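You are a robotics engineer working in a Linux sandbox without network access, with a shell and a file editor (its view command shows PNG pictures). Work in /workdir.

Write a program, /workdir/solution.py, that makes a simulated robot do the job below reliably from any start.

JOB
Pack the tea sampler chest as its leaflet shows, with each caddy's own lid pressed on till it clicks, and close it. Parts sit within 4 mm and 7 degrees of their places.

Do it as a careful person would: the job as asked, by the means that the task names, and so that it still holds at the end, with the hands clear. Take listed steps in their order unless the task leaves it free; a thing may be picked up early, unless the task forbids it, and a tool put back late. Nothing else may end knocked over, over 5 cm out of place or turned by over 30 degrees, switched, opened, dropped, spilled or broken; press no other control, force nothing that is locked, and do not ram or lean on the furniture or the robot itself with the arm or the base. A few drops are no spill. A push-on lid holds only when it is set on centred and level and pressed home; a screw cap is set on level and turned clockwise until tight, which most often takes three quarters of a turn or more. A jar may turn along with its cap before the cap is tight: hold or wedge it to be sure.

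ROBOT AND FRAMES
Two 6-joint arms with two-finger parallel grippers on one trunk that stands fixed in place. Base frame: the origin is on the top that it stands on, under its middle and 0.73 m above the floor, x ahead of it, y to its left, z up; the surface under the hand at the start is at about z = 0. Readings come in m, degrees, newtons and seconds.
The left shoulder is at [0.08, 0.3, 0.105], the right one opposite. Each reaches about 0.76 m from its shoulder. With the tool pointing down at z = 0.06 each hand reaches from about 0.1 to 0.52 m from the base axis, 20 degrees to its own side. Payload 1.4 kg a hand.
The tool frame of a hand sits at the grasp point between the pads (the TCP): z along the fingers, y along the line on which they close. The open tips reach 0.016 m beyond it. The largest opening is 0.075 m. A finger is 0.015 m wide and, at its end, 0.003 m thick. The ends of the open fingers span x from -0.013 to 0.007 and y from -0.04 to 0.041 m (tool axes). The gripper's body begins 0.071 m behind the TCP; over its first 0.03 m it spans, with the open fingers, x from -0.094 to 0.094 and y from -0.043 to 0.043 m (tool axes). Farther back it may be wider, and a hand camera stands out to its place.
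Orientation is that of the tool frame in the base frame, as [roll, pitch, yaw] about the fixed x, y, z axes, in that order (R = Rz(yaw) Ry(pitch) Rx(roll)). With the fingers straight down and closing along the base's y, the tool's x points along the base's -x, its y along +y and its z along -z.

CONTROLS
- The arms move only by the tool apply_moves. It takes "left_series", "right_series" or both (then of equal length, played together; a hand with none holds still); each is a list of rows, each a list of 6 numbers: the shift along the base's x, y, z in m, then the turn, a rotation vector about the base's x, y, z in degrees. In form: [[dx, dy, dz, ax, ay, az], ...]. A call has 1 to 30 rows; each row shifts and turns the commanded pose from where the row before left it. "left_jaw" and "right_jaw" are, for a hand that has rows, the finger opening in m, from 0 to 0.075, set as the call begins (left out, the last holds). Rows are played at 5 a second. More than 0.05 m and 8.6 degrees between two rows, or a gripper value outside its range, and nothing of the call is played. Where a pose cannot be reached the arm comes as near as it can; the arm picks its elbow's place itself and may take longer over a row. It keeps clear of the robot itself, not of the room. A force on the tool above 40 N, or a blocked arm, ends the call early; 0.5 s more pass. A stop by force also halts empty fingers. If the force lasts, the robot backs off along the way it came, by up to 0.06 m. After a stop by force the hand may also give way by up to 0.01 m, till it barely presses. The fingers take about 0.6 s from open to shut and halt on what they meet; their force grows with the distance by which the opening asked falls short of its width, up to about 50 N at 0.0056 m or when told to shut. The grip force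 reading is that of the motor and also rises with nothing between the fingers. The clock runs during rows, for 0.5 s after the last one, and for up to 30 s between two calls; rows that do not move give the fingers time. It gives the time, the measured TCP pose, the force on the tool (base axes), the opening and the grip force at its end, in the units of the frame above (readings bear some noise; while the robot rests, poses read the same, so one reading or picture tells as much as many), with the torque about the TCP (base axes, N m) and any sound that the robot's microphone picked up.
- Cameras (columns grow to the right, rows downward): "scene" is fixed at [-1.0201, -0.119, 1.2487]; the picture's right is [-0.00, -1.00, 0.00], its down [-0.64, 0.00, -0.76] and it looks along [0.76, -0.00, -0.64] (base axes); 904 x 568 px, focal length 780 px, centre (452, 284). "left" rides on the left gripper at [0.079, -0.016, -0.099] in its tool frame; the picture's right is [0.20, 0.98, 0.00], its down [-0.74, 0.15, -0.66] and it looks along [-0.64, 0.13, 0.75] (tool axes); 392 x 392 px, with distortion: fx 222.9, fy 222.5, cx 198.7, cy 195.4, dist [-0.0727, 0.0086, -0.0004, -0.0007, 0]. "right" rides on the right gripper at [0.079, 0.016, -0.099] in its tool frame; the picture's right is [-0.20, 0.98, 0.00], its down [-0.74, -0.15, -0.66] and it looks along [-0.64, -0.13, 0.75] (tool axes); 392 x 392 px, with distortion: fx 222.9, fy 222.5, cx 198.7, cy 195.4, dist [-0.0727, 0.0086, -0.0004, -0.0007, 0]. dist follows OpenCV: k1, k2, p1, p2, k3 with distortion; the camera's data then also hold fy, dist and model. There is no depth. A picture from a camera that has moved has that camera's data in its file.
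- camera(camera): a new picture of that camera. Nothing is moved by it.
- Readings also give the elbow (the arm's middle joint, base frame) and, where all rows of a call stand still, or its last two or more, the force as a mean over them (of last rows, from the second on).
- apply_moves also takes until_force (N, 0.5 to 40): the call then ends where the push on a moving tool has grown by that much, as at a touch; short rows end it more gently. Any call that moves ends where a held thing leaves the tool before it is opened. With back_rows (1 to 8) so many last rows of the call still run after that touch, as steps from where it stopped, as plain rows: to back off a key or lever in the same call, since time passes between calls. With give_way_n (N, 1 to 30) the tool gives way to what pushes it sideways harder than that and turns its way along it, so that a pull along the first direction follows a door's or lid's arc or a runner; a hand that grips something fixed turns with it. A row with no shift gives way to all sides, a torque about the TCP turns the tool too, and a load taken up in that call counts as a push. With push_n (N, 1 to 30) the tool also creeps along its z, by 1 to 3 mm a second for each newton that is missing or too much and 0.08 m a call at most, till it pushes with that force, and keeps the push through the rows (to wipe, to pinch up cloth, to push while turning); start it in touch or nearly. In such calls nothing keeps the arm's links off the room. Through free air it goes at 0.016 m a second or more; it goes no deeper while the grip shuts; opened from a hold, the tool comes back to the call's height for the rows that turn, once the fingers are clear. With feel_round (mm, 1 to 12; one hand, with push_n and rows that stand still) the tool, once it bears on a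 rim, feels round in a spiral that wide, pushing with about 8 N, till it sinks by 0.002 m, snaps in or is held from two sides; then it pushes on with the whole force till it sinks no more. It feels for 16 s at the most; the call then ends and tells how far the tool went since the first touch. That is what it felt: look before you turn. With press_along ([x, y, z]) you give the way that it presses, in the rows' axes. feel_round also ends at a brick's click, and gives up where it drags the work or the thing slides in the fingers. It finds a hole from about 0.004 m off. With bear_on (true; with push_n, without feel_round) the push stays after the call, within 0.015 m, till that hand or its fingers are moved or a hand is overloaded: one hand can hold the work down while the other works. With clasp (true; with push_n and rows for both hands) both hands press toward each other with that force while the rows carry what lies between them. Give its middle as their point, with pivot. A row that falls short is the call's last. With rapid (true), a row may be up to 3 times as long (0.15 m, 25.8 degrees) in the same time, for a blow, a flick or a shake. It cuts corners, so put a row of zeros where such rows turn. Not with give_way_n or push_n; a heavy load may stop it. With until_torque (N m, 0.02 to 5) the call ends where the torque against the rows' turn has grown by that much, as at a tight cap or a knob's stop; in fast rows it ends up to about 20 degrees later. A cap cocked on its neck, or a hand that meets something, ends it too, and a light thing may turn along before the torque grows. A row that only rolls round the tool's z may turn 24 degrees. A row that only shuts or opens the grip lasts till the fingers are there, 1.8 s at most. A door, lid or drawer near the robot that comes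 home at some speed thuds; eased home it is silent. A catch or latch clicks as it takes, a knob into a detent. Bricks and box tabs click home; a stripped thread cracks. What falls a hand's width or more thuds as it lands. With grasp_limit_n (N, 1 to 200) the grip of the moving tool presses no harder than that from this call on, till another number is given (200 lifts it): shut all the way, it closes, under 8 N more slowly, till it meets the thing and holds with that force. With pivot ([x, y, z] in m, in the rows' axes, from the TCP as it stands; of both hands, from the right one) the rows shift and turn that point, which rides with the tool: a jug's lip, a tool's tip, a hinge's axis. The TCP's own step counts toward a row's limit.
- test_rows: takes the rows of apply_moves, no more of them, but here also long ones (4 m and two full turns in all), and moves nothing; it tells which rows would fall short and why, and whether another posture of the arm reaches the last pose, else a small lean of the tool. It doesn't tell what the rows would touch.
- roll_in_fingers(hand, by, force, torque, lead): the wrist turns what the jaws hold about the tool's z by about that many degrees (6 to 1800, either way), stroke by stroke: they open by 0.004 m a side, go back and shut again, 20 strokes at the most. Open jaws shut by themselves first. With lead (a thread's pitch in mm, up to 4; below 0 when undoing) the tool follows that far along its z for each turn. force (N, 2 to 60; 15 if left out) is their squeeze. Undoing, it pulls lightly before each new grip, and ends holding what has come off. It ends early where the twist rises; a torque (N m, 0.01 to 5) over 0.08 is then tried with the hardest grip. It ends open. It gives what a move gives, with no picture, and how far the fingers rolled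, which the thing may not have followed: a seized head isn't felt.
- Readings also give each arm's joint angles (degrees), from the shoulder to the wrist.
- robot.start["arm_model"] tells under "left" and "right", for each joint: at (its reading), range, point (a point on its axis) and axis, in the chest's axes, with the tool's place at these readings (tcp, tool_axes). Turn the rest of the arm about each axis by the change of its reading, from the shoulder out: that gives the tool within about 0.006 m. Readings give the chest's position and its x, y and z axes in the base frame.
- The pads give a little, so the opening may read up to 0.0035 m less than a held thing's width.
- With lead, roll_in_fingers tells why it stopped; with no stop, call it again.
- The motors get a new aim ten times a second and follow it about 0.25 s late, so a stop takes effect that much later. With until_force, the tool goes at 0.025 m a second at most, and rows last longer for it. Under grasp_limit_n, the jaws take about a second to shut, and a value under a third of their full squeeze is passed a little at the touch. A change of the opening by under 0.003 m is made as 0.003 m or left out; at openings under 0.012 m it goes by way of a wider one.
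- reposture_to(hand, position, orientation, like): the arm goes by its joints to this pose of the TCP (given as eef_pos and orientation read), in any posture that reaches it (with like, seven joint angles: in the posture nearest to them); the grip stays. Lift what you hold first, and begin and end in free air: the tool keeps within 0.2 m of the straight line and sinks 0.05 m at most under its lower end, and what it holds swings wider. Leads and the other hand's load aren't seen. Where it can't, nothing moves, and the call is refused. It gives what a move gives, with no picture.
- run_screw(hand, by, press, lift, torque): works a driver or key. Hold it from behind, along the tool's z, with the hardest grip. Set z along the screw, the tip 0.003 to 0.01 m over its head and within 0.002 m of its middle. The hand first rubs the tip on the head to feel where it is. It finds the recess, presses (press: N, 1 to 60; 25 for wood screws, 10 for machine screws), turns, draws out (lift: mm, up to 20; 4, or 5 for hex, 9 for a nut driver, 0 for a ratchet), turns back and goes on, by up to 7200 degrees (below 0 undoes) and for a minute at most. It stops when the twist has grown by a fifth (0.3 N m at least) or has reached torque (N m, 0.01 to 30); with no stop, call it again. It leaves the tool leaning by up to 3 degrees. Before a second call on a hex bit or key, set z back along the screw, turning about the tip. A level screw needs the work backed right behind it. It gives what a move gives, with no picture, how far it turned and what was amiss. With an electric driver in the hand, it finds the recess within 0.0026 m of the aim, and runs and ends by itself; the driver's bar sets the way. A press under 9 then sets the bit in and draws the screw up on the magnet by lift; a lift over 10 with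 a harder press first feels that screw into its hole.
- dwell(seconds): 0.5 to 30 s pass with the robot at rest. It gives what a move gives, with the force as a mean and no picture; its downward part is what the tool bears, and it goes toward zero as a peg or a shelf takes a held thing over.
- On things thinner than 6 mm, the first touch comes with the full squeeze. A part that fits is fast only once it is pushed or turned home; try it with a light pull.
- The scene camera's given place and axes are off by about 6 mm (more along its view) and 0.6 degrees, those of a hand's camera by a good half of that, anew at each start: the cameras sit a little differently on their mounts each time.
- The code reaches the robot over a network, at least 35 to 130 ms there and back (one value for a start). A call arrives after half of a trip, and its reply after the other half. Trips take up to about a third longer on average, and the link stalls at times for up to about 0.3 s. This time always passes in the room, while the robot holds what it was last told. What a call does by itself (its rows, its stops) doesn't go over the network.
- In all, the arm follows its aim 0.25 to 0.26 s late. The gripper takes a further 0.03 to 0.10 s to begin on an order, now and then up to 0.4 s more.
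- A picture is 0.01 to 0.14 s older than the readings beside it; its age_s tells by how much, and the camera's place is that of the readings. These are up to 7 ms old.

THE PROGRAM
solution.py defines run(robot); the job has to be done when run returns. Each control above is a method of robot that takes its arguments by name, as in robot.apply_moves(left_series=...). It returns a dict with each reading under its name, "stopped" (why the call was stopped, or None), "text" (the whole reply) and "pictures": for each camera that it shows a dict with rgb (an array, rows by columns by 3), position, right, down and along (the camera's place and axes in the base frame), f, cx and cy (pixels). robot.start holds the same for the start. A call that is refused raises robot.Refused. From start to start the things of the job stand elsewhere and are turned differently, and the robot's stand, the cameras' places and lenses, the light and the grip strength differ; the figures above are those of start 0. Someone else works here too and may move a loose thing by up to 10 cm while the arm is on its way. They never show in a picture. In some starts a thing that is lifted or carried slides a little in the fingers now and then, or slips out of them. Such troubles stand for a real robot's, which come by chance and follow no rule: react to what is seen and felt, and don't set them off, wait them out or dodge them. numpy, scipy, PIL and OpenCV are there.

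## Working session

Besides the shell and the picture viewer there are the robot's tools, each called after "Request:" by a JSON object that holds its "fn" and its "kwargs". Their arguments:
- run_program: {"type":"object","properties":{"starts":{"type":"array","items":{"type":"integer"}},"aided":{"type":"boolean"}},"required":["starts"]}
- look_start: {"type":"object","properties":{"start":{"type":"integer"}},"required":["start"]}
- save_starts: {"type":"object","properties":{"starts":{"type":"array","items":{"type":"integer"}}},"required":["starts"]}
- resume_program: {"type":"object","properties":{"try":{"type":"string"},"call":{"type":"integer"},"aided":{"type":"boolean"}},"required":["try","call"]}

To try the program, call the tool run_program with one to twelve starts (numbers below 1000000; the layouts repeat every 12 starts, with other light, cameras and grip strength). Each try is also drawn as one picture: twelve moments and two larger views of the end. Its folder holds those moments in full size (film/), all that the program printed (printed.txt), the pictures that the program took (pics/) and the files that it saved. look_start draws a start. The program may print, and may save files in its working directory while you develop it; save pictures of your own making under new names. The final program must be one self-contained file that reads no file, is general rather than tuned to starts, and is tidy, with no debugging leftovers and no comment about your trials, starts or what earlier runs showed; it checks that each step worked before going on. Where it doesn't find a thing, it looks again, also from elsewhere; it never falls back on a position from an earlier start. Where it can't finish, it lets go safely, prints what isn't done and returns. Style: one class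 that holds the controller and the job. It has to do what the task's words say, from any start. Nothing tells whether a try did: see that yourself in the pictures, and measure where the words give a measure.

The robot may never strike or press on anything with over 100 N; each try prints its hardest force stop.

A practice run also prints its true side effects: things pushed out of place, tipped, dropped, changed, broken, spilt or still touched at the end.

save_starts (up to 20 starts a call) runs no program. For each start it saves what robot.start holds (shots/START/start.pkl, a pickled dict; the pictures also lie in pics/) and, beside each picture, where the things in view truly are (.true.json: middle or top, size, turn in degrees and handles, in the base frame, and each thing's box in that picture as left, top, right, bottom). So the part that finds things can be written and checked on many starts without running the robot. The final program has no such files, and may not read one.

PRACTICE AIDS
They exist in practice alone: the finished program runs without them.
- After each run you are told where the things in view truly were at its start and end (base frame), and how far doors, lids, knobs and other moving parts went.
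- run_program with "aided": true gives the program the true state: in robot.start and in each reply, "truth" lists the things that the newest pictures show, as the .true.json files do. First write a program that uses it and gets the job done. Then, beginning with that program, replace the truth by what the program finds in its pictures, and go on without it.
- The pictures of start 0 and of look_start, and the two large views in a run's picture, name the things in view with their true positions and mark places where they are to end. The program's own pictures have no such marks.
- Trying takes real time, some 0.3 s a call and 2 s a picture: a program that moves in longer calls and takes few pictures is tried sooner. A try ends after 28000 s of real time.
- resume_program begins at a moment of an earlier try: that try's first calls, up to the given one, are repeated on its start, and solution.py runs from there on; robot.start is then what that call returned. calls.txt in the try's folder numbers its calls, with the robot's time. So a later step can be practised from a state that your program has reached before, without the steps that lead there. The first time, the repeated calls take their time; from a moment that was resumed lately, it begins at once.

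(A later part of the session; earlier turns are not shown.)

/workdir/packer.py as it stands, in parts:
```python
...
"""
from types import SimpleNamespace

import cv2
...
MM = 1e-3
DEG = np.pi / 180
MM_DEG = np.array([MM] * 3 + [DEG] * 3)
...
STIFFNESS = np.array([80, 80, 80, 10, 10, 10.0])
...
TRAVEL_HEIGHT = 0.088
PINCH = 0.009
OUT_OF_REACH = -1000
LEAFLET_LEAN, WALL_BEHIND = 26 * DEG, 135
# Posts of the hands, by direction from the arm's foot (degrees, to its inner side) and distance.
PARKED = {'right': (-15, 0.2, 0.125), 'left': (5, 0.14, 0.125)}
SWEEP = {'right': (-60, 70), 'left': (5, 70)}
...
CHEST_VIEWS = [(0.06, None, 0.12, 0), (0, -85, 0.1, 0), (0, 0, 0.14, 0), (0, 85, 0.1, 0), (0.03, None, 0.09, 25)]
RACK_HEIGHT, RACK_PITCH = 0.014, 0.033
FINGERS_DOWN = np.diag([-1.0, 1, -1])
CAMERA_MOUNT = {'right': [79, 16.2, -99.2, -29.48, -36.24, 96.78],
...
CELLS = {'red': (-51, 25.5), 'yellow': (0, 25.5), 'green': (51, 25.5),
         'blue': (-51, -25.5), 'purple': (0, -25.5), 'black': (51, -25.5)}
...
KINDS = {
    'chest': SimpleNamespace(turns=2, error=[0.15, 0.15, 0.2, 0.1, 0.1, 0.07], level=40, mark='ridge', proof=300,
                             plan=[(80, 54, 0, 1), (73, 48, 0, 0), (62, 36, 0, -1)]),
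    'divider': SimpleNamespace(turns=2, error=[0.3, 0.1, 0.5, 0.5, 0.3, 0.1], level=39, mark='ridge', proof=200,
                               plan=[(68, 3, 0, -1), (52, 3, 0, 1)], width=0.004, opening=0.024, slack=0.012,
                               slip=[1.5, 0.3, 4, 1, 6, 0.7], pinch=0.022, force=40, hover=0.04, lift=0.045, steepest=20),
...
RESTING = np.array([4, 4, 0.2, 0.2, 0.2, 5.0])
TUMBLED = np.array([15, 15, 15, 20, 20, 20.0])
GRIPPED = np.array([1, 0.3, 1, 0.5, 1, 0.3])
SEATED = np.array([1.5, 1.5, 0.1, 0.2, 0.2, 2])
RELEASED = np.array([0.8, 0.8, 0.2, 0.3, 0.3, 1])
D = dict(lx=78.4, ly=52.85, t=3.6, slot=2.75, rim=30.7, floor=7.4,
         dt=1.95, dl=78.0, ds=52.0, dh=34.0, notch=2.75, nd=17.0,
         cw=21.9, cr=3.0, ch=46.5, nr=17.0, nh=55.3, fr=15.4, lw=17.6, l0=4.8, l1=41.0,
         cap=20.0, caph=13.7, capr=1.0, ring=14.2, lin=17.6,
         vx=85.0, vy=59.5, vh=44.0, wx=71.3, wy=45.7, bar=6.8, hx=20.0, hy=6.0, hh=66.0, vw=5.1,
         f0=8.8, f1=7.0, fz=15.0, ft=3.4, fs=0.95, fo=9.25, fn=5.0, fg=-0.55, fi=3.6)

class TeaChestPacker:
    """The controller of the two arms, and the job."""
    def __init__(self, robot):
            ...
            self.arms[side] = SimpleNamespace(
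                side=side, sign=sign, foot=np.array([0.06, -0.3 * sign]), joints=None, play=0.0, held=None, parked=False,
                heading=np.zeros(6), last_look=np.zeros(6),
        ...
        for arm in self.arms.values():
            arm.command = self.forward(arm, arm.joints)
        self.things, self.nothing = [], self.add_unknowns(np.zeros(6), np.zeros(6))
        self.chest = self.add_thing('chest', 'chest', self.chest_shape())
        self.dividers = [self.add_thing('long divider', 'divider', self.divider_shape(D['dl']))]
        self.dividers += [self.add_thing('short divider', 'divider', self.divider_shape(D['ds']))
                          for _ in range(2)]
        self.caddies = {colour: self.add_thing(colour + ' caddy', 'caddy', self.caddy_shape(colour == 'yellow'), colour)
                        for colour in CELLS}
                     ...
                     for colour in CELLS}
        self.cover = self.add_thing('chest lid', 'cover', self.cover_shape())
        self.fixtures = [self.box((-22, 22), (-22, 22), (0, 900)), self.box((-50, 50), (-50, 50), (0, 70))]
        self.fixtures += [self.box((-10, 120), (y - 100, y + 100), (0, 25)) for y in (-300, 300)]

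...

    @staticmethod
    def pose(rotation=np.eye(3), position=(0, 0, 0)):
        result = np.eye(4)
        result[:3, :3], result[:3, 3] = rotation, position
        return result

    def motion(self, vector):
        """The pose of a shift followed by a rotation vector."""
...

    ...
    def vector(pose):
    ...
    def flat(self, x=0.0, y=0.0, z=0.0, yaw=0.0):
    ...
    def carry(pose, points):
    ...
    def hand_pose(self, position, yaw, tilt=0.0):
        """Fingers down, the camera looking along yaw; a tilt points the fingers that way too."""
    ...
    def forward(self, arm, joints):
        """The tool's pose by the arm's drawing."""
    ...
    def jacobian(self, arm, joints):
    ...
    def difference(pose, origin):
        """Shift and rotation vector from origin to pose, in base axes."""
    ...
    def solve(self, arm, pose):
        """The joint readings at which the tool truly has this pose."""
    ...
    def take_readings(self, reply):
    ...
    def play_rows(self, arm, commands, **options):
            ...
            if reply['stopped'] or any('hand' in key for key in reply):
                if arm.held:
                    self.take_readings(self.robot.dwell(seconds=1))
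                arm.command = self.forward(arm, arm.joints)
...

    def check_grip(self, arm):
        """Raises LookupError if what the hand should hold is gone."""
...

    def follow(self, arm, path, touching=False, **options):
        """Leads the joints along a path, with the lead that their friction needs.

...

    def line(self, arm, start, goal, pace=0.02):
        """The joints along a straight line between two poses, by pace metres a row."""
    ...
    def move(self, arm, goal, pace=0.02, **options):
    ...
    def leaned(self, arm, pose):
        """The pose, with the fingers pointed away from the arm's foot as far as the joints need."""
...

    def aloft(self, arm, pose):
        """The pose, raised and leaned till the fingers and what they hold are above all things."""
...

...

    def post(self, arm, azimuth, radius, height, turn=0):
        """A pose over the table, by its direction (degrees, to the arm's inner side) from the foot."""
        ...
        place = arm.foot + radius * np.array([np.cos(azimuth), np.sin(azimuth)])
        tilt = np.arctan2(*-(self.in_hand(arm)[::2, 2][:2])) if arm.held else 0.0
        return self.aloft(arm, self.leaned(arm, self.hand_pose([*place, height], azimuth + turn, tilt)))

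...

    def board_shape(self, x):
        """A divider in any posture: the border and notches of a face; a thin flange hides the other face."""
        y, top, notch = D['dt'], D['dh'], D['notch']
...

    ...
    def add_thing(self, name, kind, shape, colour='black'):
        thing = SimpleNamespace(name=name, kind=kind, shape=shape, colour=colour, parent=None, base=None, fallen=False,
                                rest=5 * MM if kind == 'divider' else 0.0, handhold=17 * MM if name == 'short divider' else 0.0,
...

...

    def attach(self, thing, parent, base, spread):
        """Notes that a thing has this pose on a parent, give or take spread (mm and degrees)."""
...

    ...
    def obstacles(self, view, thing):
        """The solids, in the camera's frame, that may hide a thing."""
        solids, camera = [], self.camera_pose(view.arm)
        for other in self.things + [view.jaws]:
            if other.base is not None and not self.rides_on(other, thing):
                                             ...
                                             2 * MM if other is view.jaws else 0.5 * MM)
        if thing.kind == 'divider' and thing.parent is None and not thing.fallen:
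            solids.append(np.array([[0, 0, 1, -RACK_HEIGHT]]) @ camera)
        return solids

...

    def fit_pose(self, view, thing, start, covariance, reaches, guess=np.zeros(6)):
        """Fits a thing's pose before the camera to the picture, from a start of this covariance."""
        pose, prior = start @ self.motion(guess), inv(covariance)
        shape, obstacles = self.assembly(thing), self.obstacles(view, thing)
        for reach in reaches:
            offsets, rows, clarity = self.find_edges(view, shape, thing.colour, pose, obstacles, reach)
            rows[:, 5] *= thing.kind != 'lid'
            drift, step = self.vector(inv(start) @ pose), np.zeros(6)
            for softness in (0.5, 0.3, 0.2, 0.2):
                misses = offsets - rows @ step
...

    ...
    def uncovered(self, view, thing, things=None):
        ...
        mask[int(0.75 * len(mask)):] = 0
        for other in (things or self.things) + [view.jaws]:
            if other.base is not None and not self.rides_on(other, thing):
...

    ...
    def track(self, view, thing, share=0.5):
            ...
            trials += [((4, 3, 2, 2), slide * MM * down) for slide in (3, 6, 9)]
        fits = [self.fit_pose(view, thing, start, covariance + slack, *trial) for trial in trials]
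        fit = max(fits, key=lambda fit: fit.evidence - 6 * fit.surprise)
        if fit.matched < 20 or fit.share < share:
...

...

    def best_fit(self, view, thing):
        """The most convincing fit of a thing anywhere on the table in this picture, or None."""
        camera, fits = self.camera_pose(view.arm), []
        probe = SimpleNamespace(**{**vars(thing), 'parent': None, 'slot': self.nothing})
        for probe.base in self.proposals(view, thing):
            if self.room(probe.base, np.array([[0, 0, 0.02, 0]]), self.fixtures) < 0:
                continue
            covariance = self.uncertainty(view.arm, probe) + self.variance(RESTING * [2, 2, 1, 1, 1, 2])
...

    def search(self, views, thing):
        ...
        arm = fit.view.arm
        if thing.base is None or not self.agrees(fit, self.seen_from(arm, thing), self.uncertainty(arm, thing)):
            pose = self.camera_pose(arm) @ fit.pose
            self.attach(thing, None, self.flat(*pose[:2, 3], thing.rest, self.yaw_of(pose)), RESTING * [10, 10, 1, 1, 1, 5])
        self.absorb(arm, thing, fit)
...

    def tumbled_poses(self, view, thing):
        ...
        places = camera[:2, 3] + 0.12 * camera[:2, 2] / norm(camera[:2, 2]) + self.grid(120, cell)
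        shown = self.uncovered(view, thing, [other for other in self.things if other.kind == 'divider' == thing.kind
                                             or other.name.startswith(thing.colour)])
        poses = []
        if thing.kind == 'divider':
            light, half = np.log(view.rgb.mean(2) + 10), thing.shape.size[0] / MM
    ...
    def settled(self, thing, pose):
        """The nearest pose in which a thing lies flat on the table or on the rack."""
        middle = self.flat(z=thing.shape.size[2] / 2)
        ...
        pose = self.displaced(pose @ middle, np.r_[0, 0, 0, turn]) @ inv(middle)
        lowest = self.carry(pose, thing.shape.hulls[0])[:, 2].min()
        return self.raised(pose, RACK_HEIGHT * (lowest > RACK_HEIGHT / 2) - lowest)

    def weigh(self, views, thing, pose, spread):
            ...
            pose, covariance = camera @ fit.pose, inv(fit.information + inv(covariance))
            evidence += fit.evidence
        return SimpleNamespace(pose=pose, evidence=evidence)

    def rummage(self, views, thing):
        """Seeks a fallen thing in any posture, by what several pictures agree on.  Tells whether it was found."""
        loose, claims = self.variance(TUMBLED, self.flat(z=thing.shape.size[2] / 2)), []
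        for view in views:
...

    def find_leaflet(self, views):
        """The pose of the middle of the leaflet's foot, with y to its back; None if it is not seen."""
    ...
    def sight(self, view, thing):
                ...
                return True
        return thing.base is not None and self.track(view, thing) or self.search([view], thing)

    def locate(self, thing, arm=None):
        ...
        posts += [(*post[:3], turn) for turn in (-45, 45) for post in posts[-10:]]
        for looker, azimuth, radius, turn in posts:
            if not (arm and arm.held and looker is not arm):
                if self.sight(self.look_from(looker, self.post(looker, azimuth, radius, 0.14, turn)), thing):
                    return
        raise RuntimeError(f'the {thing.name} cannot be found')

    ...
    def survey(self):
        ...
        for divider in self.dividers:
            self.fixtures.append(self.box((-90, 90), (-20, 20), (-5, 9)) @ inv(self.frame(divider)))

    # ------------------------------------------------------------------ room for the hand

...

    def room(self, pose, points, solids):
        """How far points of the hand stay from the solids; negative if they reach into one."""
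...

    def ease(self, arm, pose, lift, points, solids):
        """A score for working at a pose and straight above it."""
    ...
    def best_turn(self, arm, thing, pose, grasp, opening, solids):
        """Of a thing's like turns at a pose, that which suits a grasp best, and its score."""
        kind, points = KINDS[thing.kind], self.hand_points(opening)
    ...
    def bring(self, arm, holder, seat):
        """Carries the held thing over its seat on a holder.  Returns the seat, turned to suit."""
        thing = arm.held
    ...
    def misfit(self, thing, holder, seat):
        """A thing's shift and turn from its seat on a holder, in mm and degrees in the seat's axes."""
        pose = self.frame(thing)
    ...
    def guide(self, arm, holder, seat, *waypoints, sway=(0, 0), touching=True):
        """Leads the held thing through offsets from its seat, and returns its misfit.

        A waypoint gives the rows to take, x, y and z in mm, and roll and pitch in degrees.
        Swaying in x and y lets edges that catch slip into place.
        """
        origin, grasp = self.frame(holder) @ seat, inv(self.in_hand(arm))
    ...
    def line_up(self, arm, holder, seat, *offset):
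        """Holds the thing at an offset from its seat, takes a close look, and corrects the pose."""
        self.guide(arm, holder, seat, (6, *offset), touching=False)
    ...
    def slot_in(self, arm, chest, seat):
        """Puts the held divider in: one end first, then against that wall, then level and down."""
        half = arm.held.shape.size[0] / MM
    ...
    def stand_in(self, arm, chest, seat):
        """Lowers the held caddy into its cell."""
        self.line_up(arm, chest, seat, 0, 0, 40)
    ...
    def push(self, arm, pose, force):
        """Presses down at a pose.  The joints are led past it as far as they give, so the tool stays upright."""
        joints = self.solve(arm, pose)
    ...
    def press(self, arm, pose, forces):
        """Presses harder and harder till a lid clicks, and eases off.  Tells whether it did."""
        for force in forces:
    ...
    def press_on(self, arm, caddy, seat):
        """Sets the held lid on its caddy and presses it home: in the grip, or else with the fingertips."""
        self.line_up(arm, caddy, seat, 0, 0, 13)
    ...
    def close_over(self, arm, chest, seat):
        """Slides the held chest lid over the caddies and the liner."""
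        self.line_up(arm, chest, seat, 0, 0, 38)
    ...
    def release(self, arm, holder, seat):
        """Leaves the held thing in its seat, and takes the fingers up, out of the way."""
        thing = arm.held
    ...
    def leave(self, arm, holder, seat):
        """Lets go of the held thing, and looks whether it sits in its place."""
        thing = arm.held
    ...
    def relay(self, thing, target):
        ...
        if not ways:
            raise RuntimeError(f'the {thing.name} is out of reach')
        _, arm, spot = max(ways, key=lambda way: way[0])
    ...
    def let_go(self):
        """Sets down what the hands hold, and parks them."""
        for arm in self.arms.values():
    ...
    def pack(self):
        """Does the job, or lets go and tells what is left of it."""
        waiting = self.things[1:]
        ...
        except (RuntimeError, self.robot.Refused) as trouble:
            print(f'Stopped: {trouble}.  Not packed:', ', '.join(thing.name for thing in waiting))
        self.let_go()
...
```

```bash
cd /workdir && cp packer.py packer_v4.py && python - <<'E'
s=open('packer.py').read()
def rep(a,b,n=1):
    global s
    assert s.count(a)==n,(a,s.count(a))
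    s=s.replace(a,b)
def between(a,b,new):
    global s
    i=s.index(a); j=s.index(b,i); s=s[:i]+new+s[j:]

rep("from types import SimpleNamespace\n","from functools import cache\nfrom types import SimpleNamespace\n")
rep("RACK_HEIGHT, RACK_PITCH = 0.014, 0.033\n","RACK_HEIGHT, RACK_PITCH, CHEST_FLOOR = 0.014, 0.033, 0.006\n")
rep("RELEASED = np.array([0.8, 0.8, 0.2, 0.3, 0.3, 1])\n","""RELEASED = np.array([0.8, 0.8, 0.2, 0.3, 0.3, 1])
IN_PLACE = np.array([3, 3, 2, 3, 3, 5])
# Where to aim, in mm, when a thing catches on the rim of its seat.
SEEKING = [(0, 0)] + [(radius * np.cos(angle * DEG), radius * np.sin(angle * DEG))
                      for radius, angles in ((2.2, (0, 180, 60, 240, 120, 300)), (4, range(20, 360, 45)))
                      for angle in angles]
""")
rep("OUT_OF_REACH = -1000\n","OUT_OF_REACH, PASSABLE = -1000, -20\n")
rep("play=0.0, held=None, parked=False,","play=0.0, held=None, grasp=None, parked=False,")
rep("""        self.cover = self.add_thing('chest lid', 'cover', self.cover_shape())
""","""        self.cover = self.add_thing('chest lid', 'cover', self.cover_shape())
        self.packed, self.table = [], None
""")
# motion
rep("""                arm.command = self.forward(arm, arm.joints)
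                self.check_grip(arm)
                return False
        arm.command = last
        self.check_grip(arm)
        return True
""","""                arm.command = self.forward(arm, arm.joints)
                self.check_grips()
                return False
        arm.command = last
        self.check_grips()
        return True
""")
rep("""                if arm.held:
                    self.take_readings(self.robot.dwell(seconds=1))""","""                if self.right.held or self.left.held:
                    self.take_readings(self.robot.dwell(seconds=1))""")
between("    def check_grip(self, arm):","    def follow(",'''    def check_grips(self):
        """Raises LookupError if what a hand should hold is gone."""
        for arm in self.arms.values():
            thing = arm.held
            if thing and arm.gap < 0.45 * arm.grasp.width:
                pose, arm.held, thing.fallen = self.frame(thing), None, True
                self.attach(thing, None, self.raised(pose, -self.heights(thing, pose).min()), TUMBLED)
                raise LookupError(f'the {thing.name} slipped out of the fingers')

''')
between("    def aloft(self, arm, pose):","    def post(",'''    def heights(self, thing, pose):
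        return self.carry(pose, thing.shape.hulls[0])[:, 2]

    def headroom(self, pose, points):
        """How far points in the tool frame are above the height at which they clear all things."""
        tops = [self.heights(thing, self.frame(thing)).max() + 0.015 for thing in self.things
                if thing.base is not None and not hasattr(thing.parent, 'joints')]
        return self.carry(pose, points[:, :3])[:, 2].min() - max([TRAVEL_HEIGHT] + tops)

    def aloft(self, arm, pose):
        """The pose, raised and leaned till the hand and what it holds are above all things."""
        points = self.hand(round(arm.gap, 2)).points[:, :3]
        if arm.held:
            points = np.vstack([points, self.carry(self.in_hand(arm), arm.held.shape.hulls[0])])
        for _ in range(4):
            lack = -self.headroom(pose, points)
            if lack > 2 * MM:
                pose = self.leaned(arm, self.raised(pose, lack))
        return pose

    def other(self, arm):
        return self.left if arm.side == 'right' else self.right

    def travel(self, arm, goal, **options):
        """Takes the tool over all things to a pose; nearer to the arm's foot if that leaves more room."""
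        other, start = self.other(arm), self.tool(arm)
        if not other.parked and not other.held:
            self.park(other)
        arm.parked, step = False, self.difference(goal, start)
        if norm(step[:2]) < 0.012 and norm(step[3:]) < 10 * DEG:
            return self.move(arm, goal, **options)
        first, last = self.aloft(arm, start), self.aloft(arm, goal)
        inner = [self.post(arm, np.clip(azimuth, *SWEEP[arm.side]), np.clip(radius, 0.18, 0.28), 0.12)
                 for azimuth, radius in (self.bearing(arm, first), self.bearing(arm, last))]
        points, solids, swings = self.hand(round(arm.gap, 2)).points, self.fixtures + self.hand_solids(other), []
        for stops in ([first, last], [first, inner[0], last], [first, inner[1], last], [first, *inner, last]):
            swings.append([joints for leg in zip(stops, stops[1:]) for joints in self.swing(arm, *leg)])
        swing = max(swings, key=lambda swing: min(
            [0.005] + [self.room(self.tool(arm, joints), points, solids) for joints in swing[1:-1]]))
        path = self.line(arm, start, first) if first is not start else []
        path += swing + (self.line(arm, last, goal) if last is not goal else [])
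        return self.follow(arm, path, **options)

    def park(self, arm):
        other = self.other(arm)
        was_parked, other.parked = other.parked, True
        try:
            self.travel(arm, self.post(arm, *PARKED[arm.side]))
        finally:
            other.parked = was_parked
        arm.parked = True

''')
rep("tilt = np.arctan2(*-(self.in_hand(arm)[::2, 2][:2])) if arm.held else 0.0","tilt = np.arctan2(*-self.in_hand(arm)[0:3:2, 2]).clip(-45 * DEG, 45 * DEG) if arm.held else 0.0")
rep("    def board_shape(self, x):","    @cache\n    def board_shape(self, x):")
rep("parent=None, base=None, fallen=False,","parent=None, base=None, home=None, fallen=False,")
between("    def attach(self, thing, parent, base, spread):","    @staticmethod\n    def variance",'''    def attach(self, thing, parent, base, spread, frame=np.eye(4)):
        """Notes that a thing has this pose on a parent, give or take spread in a frame of its own."""
        thing.parent, thing.base = parent, base
        self.state[thing.slot] = self.covariance[thing.slot] = self.covariance[:, thing.slot] = 0
        self.covariance[thing.slot, thing.slot] = self.variance(spread, frame)

''')
rep("""        solids, camera = [], self.camera_pose(view.arm)
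        for other in self.things + [view.jaws]:""","""        camera, giver = self.camera_pose(view.arm), self.other(view.arm)
        solids = [planes @ camera for planes in self.hand_solids(giver)] if giver.held else []
        for other in self.things + [view.jaws]:""")
rep("""        if thing.kind == 'divider' and thing.parent is None and not thing.fallen:
            solids.append(np.array([[0, 0, 1, -RACK_HEIGHT]]) @ camera)
""","")
rep("""        shape, obstacles = self.assembly(thing), self.obstacles(view, thing)
""","""        shape, obstacles = self.assembly(thing), self.obstacles(view, thing)
        if thing.kind == 'divider' and thing.fallen and self.shows_face(pose):
            shape = self.board_shape(thing.shape.size[0] / MM)
        elif thing.kind == 'divider' and thing.parent is None:
            obstacles.append(np.array([[0, 0, 1, -RACK_HEIGHT]]) @ self.camera_pose(view.arm))
""")
rep('''    def fit_pose(self,''','''    @staticmethod
    def shows_face(pose):
        """Whether a divider with this pose before the camera is seen from the side rather than edge on."""
        return abs(pose[:3, 1] @ pose[:3, 3]) > 0.25 * norm(pose[:3, 3])

    def fit_pose(self,''')
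rep("for other in (things or self.things) + [view.jaws]:","for other in (self.things if things is None else things) + [view.jaws]:")
rep("""        fits = [self.fit_pose(view, thing, start, covariance + slack, *trial) for trial in trials]
""","""        elif np.trace(covariance[:3, :3]) > (5 * MM)**2:
            trials += [((7, 5, 3, 2, 2), guess) for guess in self.chance.multivariate_normal(np.zeros(6), covariance, 20)]
        fits = [self.fit_pose(view, thing, start, covariance + slack, *trial) for trial in trials]
""")
rep("'parent': None, 'slot': self.nothing})","'parent': None, 'slot': self.nothing, 'fallen': False})")
rep("""            if self.room(probe.base, np.array([[0, 0, 0.02, 0]]), self.fixtures) < 0:
""","""            if not self.may_lie(thing, probe.base):
""")
rep('''    def best_fit(self,''','''    def may_lie(self, thing, pose):
        """Whether a thing can be at a pose: neither high in the air nor in a fixture, such as the leaflet."""
        heights = self.heights(thing, pose)
        above = self.flat(*pose[:2, 3], heights.mean() + 0.02)
        return -0.01 < heights.min() < 0.08 and self.room(above, np.array([[0, 0, 0, 0.01]]), self.fixtures) > 0

    def best_fit(self,''')
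rep("""        if thing.base is None or not self.agrees(fit, self.seen_from(arm, thing), self.uncertainty(arm, thing)):
            pose = self.camera_pose(arm) @ fit.pose
""","""        if (thing.base is None or thing.fallen
                or not self.agrees(fit, self.seen_from(arm, thing), self.uncertainty(arm, thing))):
            pose, thing.fallen = self.camera_pose(arm) @ fit.pose, False
""")
rep("""        shown = self.uncovered(view, thing, [other for other in self.things if other.kind == 'divider' == thing.kind
                                             or other.name.startswith(thing.colour)])
        poses = []
""","""        alike = {'divider': self.dividers, 'cover': [self.chest]}.get(
            thing.kind, [self.caddies[thing.colour], self.lids[thing.colour]])
        shown, poses = self.uncovered(view, thing, alike), []
""")
rep('''on the table or on the rack."""''','''on the table, on the rack or in the chest."""''')
rep("""        lowest = self.carry(pose, thing.shape.hulls[0])[:, 2].min()
        return self.raised(pose, RACK_HEIGHT * (lowest > RACK_HEIGHT / 2) - lowest)
""","""        lowest = self.heights(thing, pose).min()
        in_chest = (abs(inv(self.frame(self.chest)) @ pose @ middle)[:2, 3] < self.chest.shape.size[:2]).all()
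        return self.raised(pose, (CHEST_FLOOR if in_chest else RACK_HEIGHT * (lowest > RACK_HEIGHT / 2)) - lowest)
""")
rep("""            evidence += fit.evidence
""","""            evidence += fit.evidence * (thing.kind != 'divider' or self.shows_face(fit.pose))
""")
between("        loose, claims = self.variance(TUMBLED","    def find_leaflet",'''        if KINDS[thing.kind].mark and self.search(views, thing):
            return True
        loose, claims, thing.fallen = self.variance(TUMBLED, self.flat(z=thing.shape.size[2] / 2)), [], True
        below = [self.raised(self.frame(thing), height * MM) for height in range(0, 80, 10)]
        for view in views:
            camera, order = self.camera_pose(view.arm), sorted(views, key=lambda other: other is not view)
            poses = [inv(camera) @ pose for pose in below + self.proposals(view, thing) + self.tumbled_poses(view, thing)]
            for reaches, kept in (((10, 7), 60), ((7, 5, 3, 2), 8)):
                fits = [self.fit_pose(view, thing, pose, loose, reaches) for pose in poses
                        if thing.kind != 'divider' or self.shows_face(pose)]
                poses = [fit.pose for fit in sorted(fits, key=lambda fit: -fit.evidence)[:kept]]
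            for pose in poses:
                free = self.weigh(order, thing, camera @ pose, TUMBLED)
                level = self.weigh(order, thing, self.settled(thing, free.pose), RESTING)
                claims += [(free.evidence, free.pose, TUMBLED / 4),
                           (1.15 * level.evidence, self.settled(thing, level.pose), RESTING)]
        claims = [claim for claim in claims if claim[0] > 2 * KINDS[thing.kind].proof and self.may_lie(thing, claim[1])]
        if not claims:
            return False
        _, pose, spread = max(claims, key=lambda claim: claim[0])
        self.attach(thing, None, pose, spread, self.pose(pose[:3, :3].T))
        return sum(self.track(view, thing) for view in views) > 0

''')
rep("        return thing.base is not None and self.track(view, thing) or self.search([view], thing)\n",
    "        return thing.base is not None and self.track(view, thing) or not thing.fallen and self.search([view], thing)\n")
rep("""        for looker, azimuth, radius, turn in posts:
            if not (arm and arm.held and looker is not arm):
                if self.sight(self.look_from(looker, self.post(looker, azimuth, radius, 0.14, turn)), thing):
                    return
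""","""        views = []
        for looker, azimuth, radius, turn in posts:
            if self.other(looker).held:
                continue
            views.append(self.look_from(looker, self.post(looker, azimuth, radius, 0.14, turn)))
            if not thing.fallen and self.sight(views[-1], thing):
                return
            if len(views) % 3 == 0 and thing.base is not None and thing is not self.chest:
                if self.rummage(views[-3:], thing):
                    return
""")
rep("""            self.fixtures.append(self.box((-90, 90), (-20, 20), (-5, 9)) @ inv(self.frame(divider)))
""","""            self.fixtures.append(self.box((-90, 90), (-20, 20), (-5, 9)) @ inv(self.frame(divider)))
        self.table = ConvexHull([self.frame(thing)[:2, 3] for thing in self.things]).equations
""")
between("    @staticmethod\n    def hand_points","    def room(",'''    @cache
    def hand(self, *openings):
        """The hand at some openings, in the tool frame: points with the room that each needs, and solids."""
        finger = np.array([(x, opening / MM / 2 - 0.5 + y, z, max(0, -z / 12))
                           for opening in openings for z in np.r_[15, 12:-47:-4]
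                           for x in np.linspace(-np.interp(-z, [-15, -12, 46], [5.5, 8.8, 64]), 7, 4)
                           for y in (0, np.interp(-z, [-13, 11.5, 46], [3.4, 9.25, 36]))])
        body = [(x, y, z, 6) for x in np.linspace(-94, 10, 6) for y in (-46, -15, 15, 46) for z in (-71, -105)]
        body += [(70 * np.cos(angle) - 44, 70 * np.sin(angle), -140, 6) for angle in np.arange(12) * 30 * DEG]
        camera = [(x, y, z, 4) for x, z in ((95, -85), (79, -99), (110, -103), (10, -105)) for y in (-38, -13, 13, 38)]
        parts = [finger, finger * [1, -1, 1, 1], np.array(body), np.array(camera)]
        return SimpleNamespace(points=np.vstack(parts) * MM, solids=[self.solid(part[:, :3]) for part in parts])

    def hand_solids(self, arm):
        return self.placed_solids(self.hand(round(arm.gap, 3)), self.tool(arm), 0)

    def surroundings(self, arm, spared):
        """The solids that an arm has to keep clear of while it handles a thing."""
        other = self.other(arm)
        solids = self.fixtures + [self.box((-100, 100), (-100, 100), (-250, 15)) @ inv(self.post(other, *PARKED[other.side]))]
        for thing in self.things:
            if thing.base is not None and thing is not spared:
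                solids += self.placed_solids(thing.shape, self.frame(thing), 0)
        return solids

''')
s=s[:s.index("    def ease(self")]+open('/dev/stdin').read() if False else s
open('packer_head.py','w').write(s[:s.index("    def ease(self")])
E
cat > packer_tail.py <<'E'
    def ease(self, arm, poses, opening, solids):
        """A score for working at a pose and on the way to it."""
        margin = min(self.margin(arm, pose) for pose in poses) / DEG
        if margin < 1:
            return OUT_OF_REACH + margin
        points = self.hand(opening).points
        room = min(self.room(pose, points, solids) for pose in poses) / MM
        over_table = (self.carry(poses[0], points[:, :3])[:, 2] - points[:, 3]).min() / MM
        twist = abs(self.solve(arm, poses[0])[4:]) @ [0.1, 0.02] / DEG
        return min(margin, 6) + 2 * min(room, 8) + 10 * min(room + 2, 0) + 20 * min(over_table + 1.5, 0) - twist

    def like_turns(self, thing, most=24):
        count = min(KINDS[thing.kind].turns, most)
        return [self.flat(yaw=2 * np.pi * step / count) for step in range(count)]

    def best_turn(self, arm, thing, pose, grasp, opening, solids):
        """Of a thing's like turns at a pose, that which suits a grasp best, and its score."""
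        turns, lift = self.like_turns(thing), KINDS[thing.kind].lift
        scores = [self.ease(arm, (tool, self.raised(tool, lift)), opening, solids)
                  for tool in (pose @ turn @ grasp.pose for turn in turns)]
        return turns[np.argmax(scores)], max(scores)

    # ------------------------------------------------------------------ grasps

    @staticmethod
    def changed(grasp, **changes):
        return SimpleNamespace(**{**vars(grasp), **changes})

    def backed(self, pose, grasp, distance):
        """The tool's pose some way before it has a grasp of a thing at a pose."""
        return pose @ grasp.pose @ self.flat(*grasp.back * distance)

    def upright_grasps(self, thing, steepest):
        """The grasps from above in which a thing goes into its seat.

        A grasp has the tool's pose in the thing's frame, the way back from it in the tool frame,
        the thing's width between the fingers, their opening before they shut, and a score.
        """
        kind, grasps = KINDS[thing.kind], []
        for tilt in np.arange(0, steepest + 1, 5) * DEG:
            corner = 7 * MM * (np.cos(tilt) + np.sin(tilt) - 1)
            pose = self.hand_pose([thing.handhold, 0, kind.pinch + corner], 0, tilt) @ self.flat(z=-PINCH)
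            grasps.append(SimpleNamespace(pose=pose, back=pose[2, :3], width=kind.width, opening=kind.opening,
                                          score=-0.4 * tilt / DEG))
        return grasps

    def all_grasps(self, thing):
        """The grasps of a thing from all sides.

        A hold has its middle, the roll of the closing line, the width, how far from the middle
        the fingers pinch (along x and across), and the tilts of the hand.
        """
        all_round, grasps = range(0, 360, 15), []
        holds = {'caddy': [((0, 0, 23), 0, 44, (11, 13), all_round)],
                 'lid': [((0, 0, 7), 0, 40, (0, 2.5), all_round)]
                 + [((0, 0, 7), roll, 13.7, (0, 12), [0]) for roll in (-90, 90)],
                 'divider': [((0, 0, 17), 0, 4, (thing.shape.size[0] / MM - 16, 3), all_round)]
                 + [((side * thing.handhold / MM, 0, 17), roll, 34, (0, 3), (0, 10, 20))
                    for roll in (-90, 90) for side in (-1, 1)],
                 'cover': [((0, 0, 55), 0, 12, (0, 0), range(-45, 46, 15))]
                 + [((0, y, 12), 0, 5, (0, 0), [180]) for y in (-57, 57)]}
        for middle, roll, width, (along, across), tilts in holds[thing.kind]:
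            for tilt in np.multiply(tilts, DEG):
                pinch = np.array([-along * np.sin(tilt), 0, across * np.cos(tilt)]) * MM
                corner = 7 * MM * (abs(np.cos(tilt)) + abs(np.sin(tilt)) - 1)
                pose = (self.motion([*middle, roll, 0, 0] * MM_DEG) @ self.hand_pose(pinch, 0, tilt)
                        @ self.flat(z=-PINCH - corner))
                grasps.append(SimpleNamespace(pose=pose, back=np.array([0, 0, -1]), width=width * MM,
                                              opening=(width + 22) * MM, score=0))
        return grasps

    def takings(self, arm, thing, source, grasps):
        """Those of the grasps with which an arm can take a thing at a pose, with the turn that suits each."""
        solids, takings = self.surroundings(arm, thing), []
        for grasp in grasps:
            for opening, penalty in ((grasp.opening, 0), (grasp.width + KINDS[thing.kind].slack, 12)):
                turn, score = self.best_turn(arm, thing, source, grasp, opening, solids)
                if score > PASSABLE:
                    takings.append(self.changed(grasp, turn=turn, opening=opening, score=grasp.score + score - penalty))
        return takings

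    def leavings(self, arm, thing, target, grasps):
        """Those of the grasps with which an arm can leave a thing at a pose, the best first."""
        solids = self.surroundings(arm, thing)
        scores = [self.best_turn(arm, thing, target, grasp, grasp.width, solids)[1] for grasp in grasps]
        return sorted((self.changed(grasp, score=grasp.score + score) for grasp, score in zip(grasps, scores)
                       if score > PASSABLE), key=lambda grasp: -grasp.score)

    def direct_grasp(self, thing, source, target):
        """The easiest grasp for the right hand to take a thing from one pose to its seat, or None."""
        takings = self.takings(self.right, thing, source, self.upright_grasps(thing, KINDS[thing.kind].steepest))
        return next(iter(self.leavings(self.right, thing, target, takings)), None)

    def free_spots(self, thing, posture):
        """Free places among the things on the table for a thing in a posture, and the room round each."""
        solids = self.surroundings(self.right, thing)
        outline = np.pad(thing.shape.edges[::5, :3], ((0, 0), (0, 1)))
        for azimuth in np.arange(-40, 75, 8) * DEG:
            for radius in (0.22, 0.26, 0.3, 0.34, 0.38, 0.42):
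                place = self.right.foot + radius * np.array([np.cos(azimuth), np.sin(azimuth)])
                spot = self.flat(*place, 0, azimuth - 20 * DEG) @ self.flat(*-posture[:2, 3]) @ posture
                room = self.room(spot, outline, solids)
                if room > 0.015 and (self.table @ [*place, 1]).max() < 0.04:
                    yield spot, min(room, 0.04)

    # ------------------------------------------------------------------ taking and leaving

    def in_hand(self, arm):
        return inv(self.tool(arm)) @ self.frame(arm.held)

    def present_grasp(self, arm):
        return self.changed(arm.grasp, pose=inv(self.in_hand(arm)))

    def grip(self, arm, thing, grasp):
        """Goes in from before a thing, looks again, and shuts the fingers.  Tells whether they hold it."""
        kind = KINDS[thing.kind]
        self.move(arm, self.backed(self.frame(thing), grasp, kind.hover * 0.8), 0.008)
        self.move(arm, self.frame(thing) @ grasp.pose, 0.008)
        if thing.kind == 'divider' or self.track(self.take_picture(arm), thing, 0.4) or thing.parent:
            for _ in range(3):
                miss = self.difference(self.frame(thing) @ grasp.pose, self.tool(arm))
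                if norm(miss[:3]) > 1.6 * MM or norm(miss[3:]) > 1.2 * DEG:
                    self.move(arm, self.frame(thing) @ grasp.pose, 0.004)
            self.set_jaw(arm, 0.0, kind.force)
            if abs(arm.gap - grasp.width + 1.5 * MM) < 2.4 * MM + 0.02 * arm.gap:
                offset = self.vector(inv(self.tool(arm)) @ self.frame(thing) @ grasp.pose) * [1, 0, 1, 0, 1, 0]
                self.attach(thing, arm, self.motion(offset) @ inv(grasp.pose), GRIPPED * (3 if thing.fallen else 1),
                            grasp.pose @ self.flat(z=PINCH))
                arm.held, arm.grasp = thing, grasp
                return True
            self.set_jaw(arm, grasp.opening)
        self.move(arm, self.backed(self.frame(thing), grasp, kind.hover))
        return False

    def take(self, arm, thing, grasp):
        """Takes a thing and lifts it.  Tells whether the hand holds it, as it does not if it has moved."""
        kind, turned = KINDS[thing.kind], self.changed(grasp, pose=grasp.turn @ grasp.pose)
        self.travel(arm, self.backed(self.frame(thing), turned, kind.hover), **{arm.side + '_jaw': grasp.opening})
        if not self.sight(self.take_picture(arm), thing) and not (thing.fallen and thing.kind == 'divider'):
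            self.locate(thing, arm)
        miss = self.difference(self.backed(self.frame(thing), turned, kind.hover), self.tool(arm))
        thing.home = self.frame(thing)
        if norm(miss[:3]) > 10 * MM or norm(miss[3:]) > 8 * DEG or not self.grip(arm, thing, turned):
            return False
        self.move(arm, self.raised(self.tool(arm), kind.lift), 0.008)
        return True

    def bring(self, arm, holder, seat):
        """Carries the held thing over its seat on a holder.  Returns the seat, turned to suit."""
        thing = arm.held
        for _ in range(4):
            grasp = self.present_grasp(arm)
            seat = seat @ self.best_turn(arm, thing, self.frame(holder) @ seat, grasp, grasp.width,
                                         self.surroundings(arm, thing))[0]
            self.travel(arm, self.raised(self.frame(holder) @ seat @ grasp.pose, KINDS[thing.kind].lift))
            view = self.take_picture(arm)
            self.track(view, thing)
            if holder and not self.sight(view, self.chest):
                self.locate(self.chest, arm)
            if holder and holder is not self.chest:
                self.track(view, holder, 0.3)
            if norm((self.frame(thing) - self.frame(holder) @ seat)[:2, 3]) < 8 * MM:
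                break
        return seat

    def misfit(self, thing, holder, seat):
        """A thing's shift and turn from its seat on a holder, in mm and degrees in the seat's axes."""
        pose = self.frame(thing)
        return self.vector(inv(self.nearest_turn(thing, self.frame(holder) @ seat, pose)) @ pose) / MM_DEG

    def guide(self, arm, holder, seat, *waypoints, sway=(0, 0), touching=True):
        """Leads the held thing through offsets from its seat, and returns its misfit.

        A waypoint gives the rows to take, x, y and z in mm, and roll and pitch in degrees.
        Swaying in x and y lets edges that catch slip into place.
        """
        origin, grasp = self.frame(holder) @ seat, inv(self.in_hand(arm))
        last, path = self.vector(inv(origin) @ self.frame(arm.held)) / MM_DEG, []
        for rows, *offset in waypoints:
            offset = np.r_[offset, np.zeros(6 - len(offset))]
            for step in np.linspace(last, offset, rows + 1)[1:]:
                step[:2] += sway * np.sin(2 * np.pi * len(path) / np.array([8, 6]))
                path.append(self.solve(arm, origin @ self.motion(step * MM_DEG) @ grasp))
            last = offset
        self.follow(arm, path, touching)
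        return self.misfit(arm.held, holder, seat)

    def line_up(self, arm, holder, seat, *offset):
        """Holds the thing at an offset from its seat, takes a close look, and corrects the pose."""
        self.guide(arm, holder, seat, (6, *offset), touching=False)
        view = self.take_picture(arm)
        for thing in (arm.held, self.chest, *(self.lids.values() if arm.held is self.cover else ())):
            self.track(view, thing)
        if holder is not self.chest:
            self.track(view, holder, 0.3)
        for _ in range(3):
            if norm(self.misfit(arm.held, holder, seat)[:2] - offset[:2]) > 1.3:
                self.guide(arm, holder, seat, (4, *offset), touching=False)

    def seek(self, arm, holder, seat, above, below, rows, sway):
        """Lowers the held thing from one height over its seat to another, and tries all round if it catches.

        Returns the aim at which it went in, or None.
        """
        for x, y in SEEKING:
            aim = seat @ self.flat(x * MM, y * MM)
            self.guide(arm, holder, aim, (6 if x else 2, 0, 0, above), (rows, 0, 0, below + 4), sway=(sway, sway))
            if self.guide(arm, holder, aim, (5, 0, 0, below))[2] < below + 5:
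                return aim
        return None

    def slot_in(self, arm, chest, seat):
        """Puts the held divider in: one end first, then against that wall, then level and down."""
        half = arm.held.shape.size[0] / MM
        pose, grasp = self.raised(self.frame(chest) @ seat, 0.04), inv(self.in_hand(arm))
        end = max((1, -1), key=lambda end: self.margin(arm, pose @ self.motion([0, 0, 0, 0, 0.1 * end, 0]) @ grasp))
        pitch = end * 5.5 / half / DEG
        self.line_up(arm, chest, seat, -1.5 * end, 0, 44, 0, pitch)
        self.guide(arm, chest, seat, (28, -1.5 * end, 0, 25, 0, pitch), sway=(0, 1.5))
        self.guide(arm, chest, seat, (4, 5 * end, 0, 25, 0, pitch), (2, 5 * end, 0, 25, 0, pitch),
                   (10, 4 * end, 0, 18, 0, 0))
        if half < 60:
            self.guide(arm, chest, seat, (4, 0, 0, 17), (20, 0, 0, 8), sway=(4, 0))
        return self.guide(arm, chest, seat, (8, 0, 0, -5))[2] < 2 and self.leave(arm, chest, seat)

    def stand_in(self, arm, chest, seat):
        """Lowers the held caddy into its cell."""
        self.line_up(arm, chest, seat, 0, 0, 40)
        aim = self.seek(arm, chest, seat, 38, 22, 18, 1)
        return aim is not None and self.guide(arm, chest, aim, (10, 0, 0, 2))[2] < 6.5 and self.leave(arm, chest, seat)

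    def push(self, arm, pose, force):
        """Presses down at a pose.  The joints are led past it as far as they give, so the tool stays upright."""
        joints = self.solve(arm, pose)
        give = -force * self.jacobian(arm, joints)[2] / STIFFNESS
        self.follow(arm, [joints + give * share for share in (0.2, 0.4, 0.6, 0.8, 0.9, 1, 1)], touching=True)

    def press(self, arm, pose, forces):
        """Presses harder and harder till a lid clicks, and eases off.  Tells whether it did."""
        for force in forces:
            if 'snap' not in self.heard:
                self.push(arm, pose, force)
        self.move(arm, self.raised(pose, -MM), touching=True)
        return 'snap' in self.heard

    def press_on(self, arm, caddy, seat):
        """Sets the held lid on its caddy and presses it home: in the grip, or else with the fingertips."""
        self.line_up(arm, caddy, seat, 0, 0, 13)
        self.heard, lid = '', arm.held
        aim = self.seek(arm, caddy, seat, 12, -1, 12, 0.8)
        if aim is None:
            return False
        pose = self.frame(caddy) @ aim @ inv(self.in_hand(arm))
        clicked = self.press(arm, pose, (12, 18))
        self.release(arm, caddy, seat)
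        if not clicked:
            pose[:3, 3] = self.carry(self.frame(caddy) @ aim, [0, 0, lid.shape.size[2]]) - 0.016 * pose[:3, 2]
            self.set_jaw(arm, 0.0, 20)
            self.move(arm, pose, 0.004, touching=True)
            clicked = self.press(arm, pose, (12, 18, 25, 33))
            self.move(arm, self.raised(pose, 0.03))
        return clicked

    def close_over(self, arm, chest, seat):
        """Slides the held chest lid over the caddies and the liner."""
        self.line_up(arm, chest, seat, 0, 0, 38)
        self.guide(arm, chest, seat, (10, 0, 0, 15), touching=False)
        aim = self.seek(arm, chest, seat, 15, -1, 22, 1.5)
        return aim is not None and self.guide(arm, chest, aim, (4, 0, 0, -5))[2] < 2.5 and self.leave(arm, chest, seat)

    def release(self, arm, holder, seat):
        """Leaves the held thing in its seat, and takes the fingers up, out of the way."""
        thing, arm.held = arm.held, None
        self.attach(thing, holder, self.nearest_turn(thing, seat, inv(self.frame(holder)) @ self.frame(thing)), RELEASED)
        thing.fallen = seat[2, 2] < 0.99
        self.move(arm, self.tool(arm), touching=True)
        self.set_jaw(arm, arm.grasp.width + KINDS[thing.kind].slack)
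        self.move(arm, self.raised(self.tool(arm), KINDS[thing.kind].hover), 0.008)

    def leave(self, arm, holder, seat):
        """Lets go of the held thing, and looks whether it sits in its place."""
        thing = arm.held
        self.release(arm, holder, seat)
        view = self.take_picture(arm)
        self.track(view, self.chest)
        if not self.track(view, thing, 0.3):
            self.locate(thing, arm)
        return thing.parent is holder

    def set_down(self, arm, spot):
        """Sets the held thing down on a spot, and looks where it stands."""
        thing, spot = arm.held, self.bring(arm, None, spot)
        self.guide(arm, None, spot, (14, *-4 * spot[2, :3]))
        self.release(arm, None, spot)
        self.sight(self.take_picture(arm), thing)

    def put_away(self, arm):
        """Sets the held thing down where it was taken from, or else on a free spot."""
        thing, grasp = arm.held, self.present_grasp(arm)
        solids = self.surroundings(arm, thing)
        hanging = self.settled(thing, self.post(arm, 0, 0.25, 0.1) @ self.in_hand(arm))
        spots = [(thing.home, 0.2)] + list(self.free_spots(thing, self.raised(hanging, -self.heights(thing, hanging).min())))
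        self.set_down(arm, max(spots, key=lambda spot: 200 * spot[1] + self.best_turn(
            arm, thing, spot[0], grasp, grasp.width, solids)[1])[0])

    # ------------------------------------------------------------------ things that cannot be taken directly

    def relay(self, thing, target):
        """Stands a thing on a spot from which the right hand can take it to a target.  Tells whether there is one."""
        source, ways = self.frame(thing), []
        grasps = self.all_grasps(thing) if thing.fallen else self.upright_grasps(thing, 45)
        takings = {side: self.takings(arm, thing, source, grasps) for side, arm in self.arms.items()}
        for spot, room in self.free_spots(thing, np.eye(4)):
            distance = norm((spot - source)[:2, 3])
            onward = distance < 0.3 and self.direct_grasp(thing, spot, target)
            for side, arm in self.arms.items() if onward else ():
                ways += [(grasp.score + onward.score + 200 * room - 30 * distance, arm, grasp, spot)
                         for grasp in self.leavings(arm, thing, spot, takings[side])[:1]]
        if ways:
            _, arm, grasp, spot = max(ways, key=lambda way: way[0])
            if self.take(arm, thing, grasp):
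                self.set_down(arm, spot)
        return bool(ways)

    def apart(self, first, second):
        """How far two hands that grasp one thing stay from each other, also as either draws back."""
        return min(self.room(self.backed(inv(still.pose), moving, distance), self.hand(moving.width, moving.opening).points,
                             self.hand(still.width, still.opening).solids)
                   for moving, still in ((first, second), (second, first)) for distance in (0, 0.02, 0.05))

    def meeting(self, giver, held, grasp):
        """The best pose in mid-air for a thing to pass from a grasp of one hand to one of the other, or None."""
        hands, places = ((giver, held), (self.other(giver), grasp)), []
        across = Rotation.align_vectors([0, giver.sign, 0], (held.pose - grasp.pose)[:3, 2])[0].as_matrix()
        points = np.vstack([self.carry(way.pose, self.hand(way.opening).points[:, :3]) for _, way in hands])
        for spin in np.arange(0, 360, 15) * DEG:
            for x, bank in ((x, bank) for x in (0.24, 0.3) for bank in (0, -25, 25)):
                place = self.pose(self.turn(0, bank * DEG) @ self.turn(1, spin) @ across, [x, 0, 0])
                place = self.raised(place, -self.headroom(place, points))
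                places.append((min(self.ease(arm, [self.backed(place, way, distance) for distance in (0, 0.08)],
                                             way.opening, self.fixtures) for arm, way in hands) - 50 * place[2, 3], place))
        score, place = max(places, key=lambda place: place[0])
        return place if score > 0 else None

    def next_handover(self, giver, thing, held, finals):
        """The other hand's grasp and the meeting place on the way to one of the final grasps, or None."""
        def promise(grasp):
            room = min(self.apart(held, grasp), 0.015)
            if giver is self.right and room > 0.004:
                room = min(room, max(self.apart(grasp, final) for final in finals))
            return room / MM + 0.05 * grasp.score

        grasps = finals if giver is self.left else [self.changed(grasp, pose=turn @ grasp.pose)
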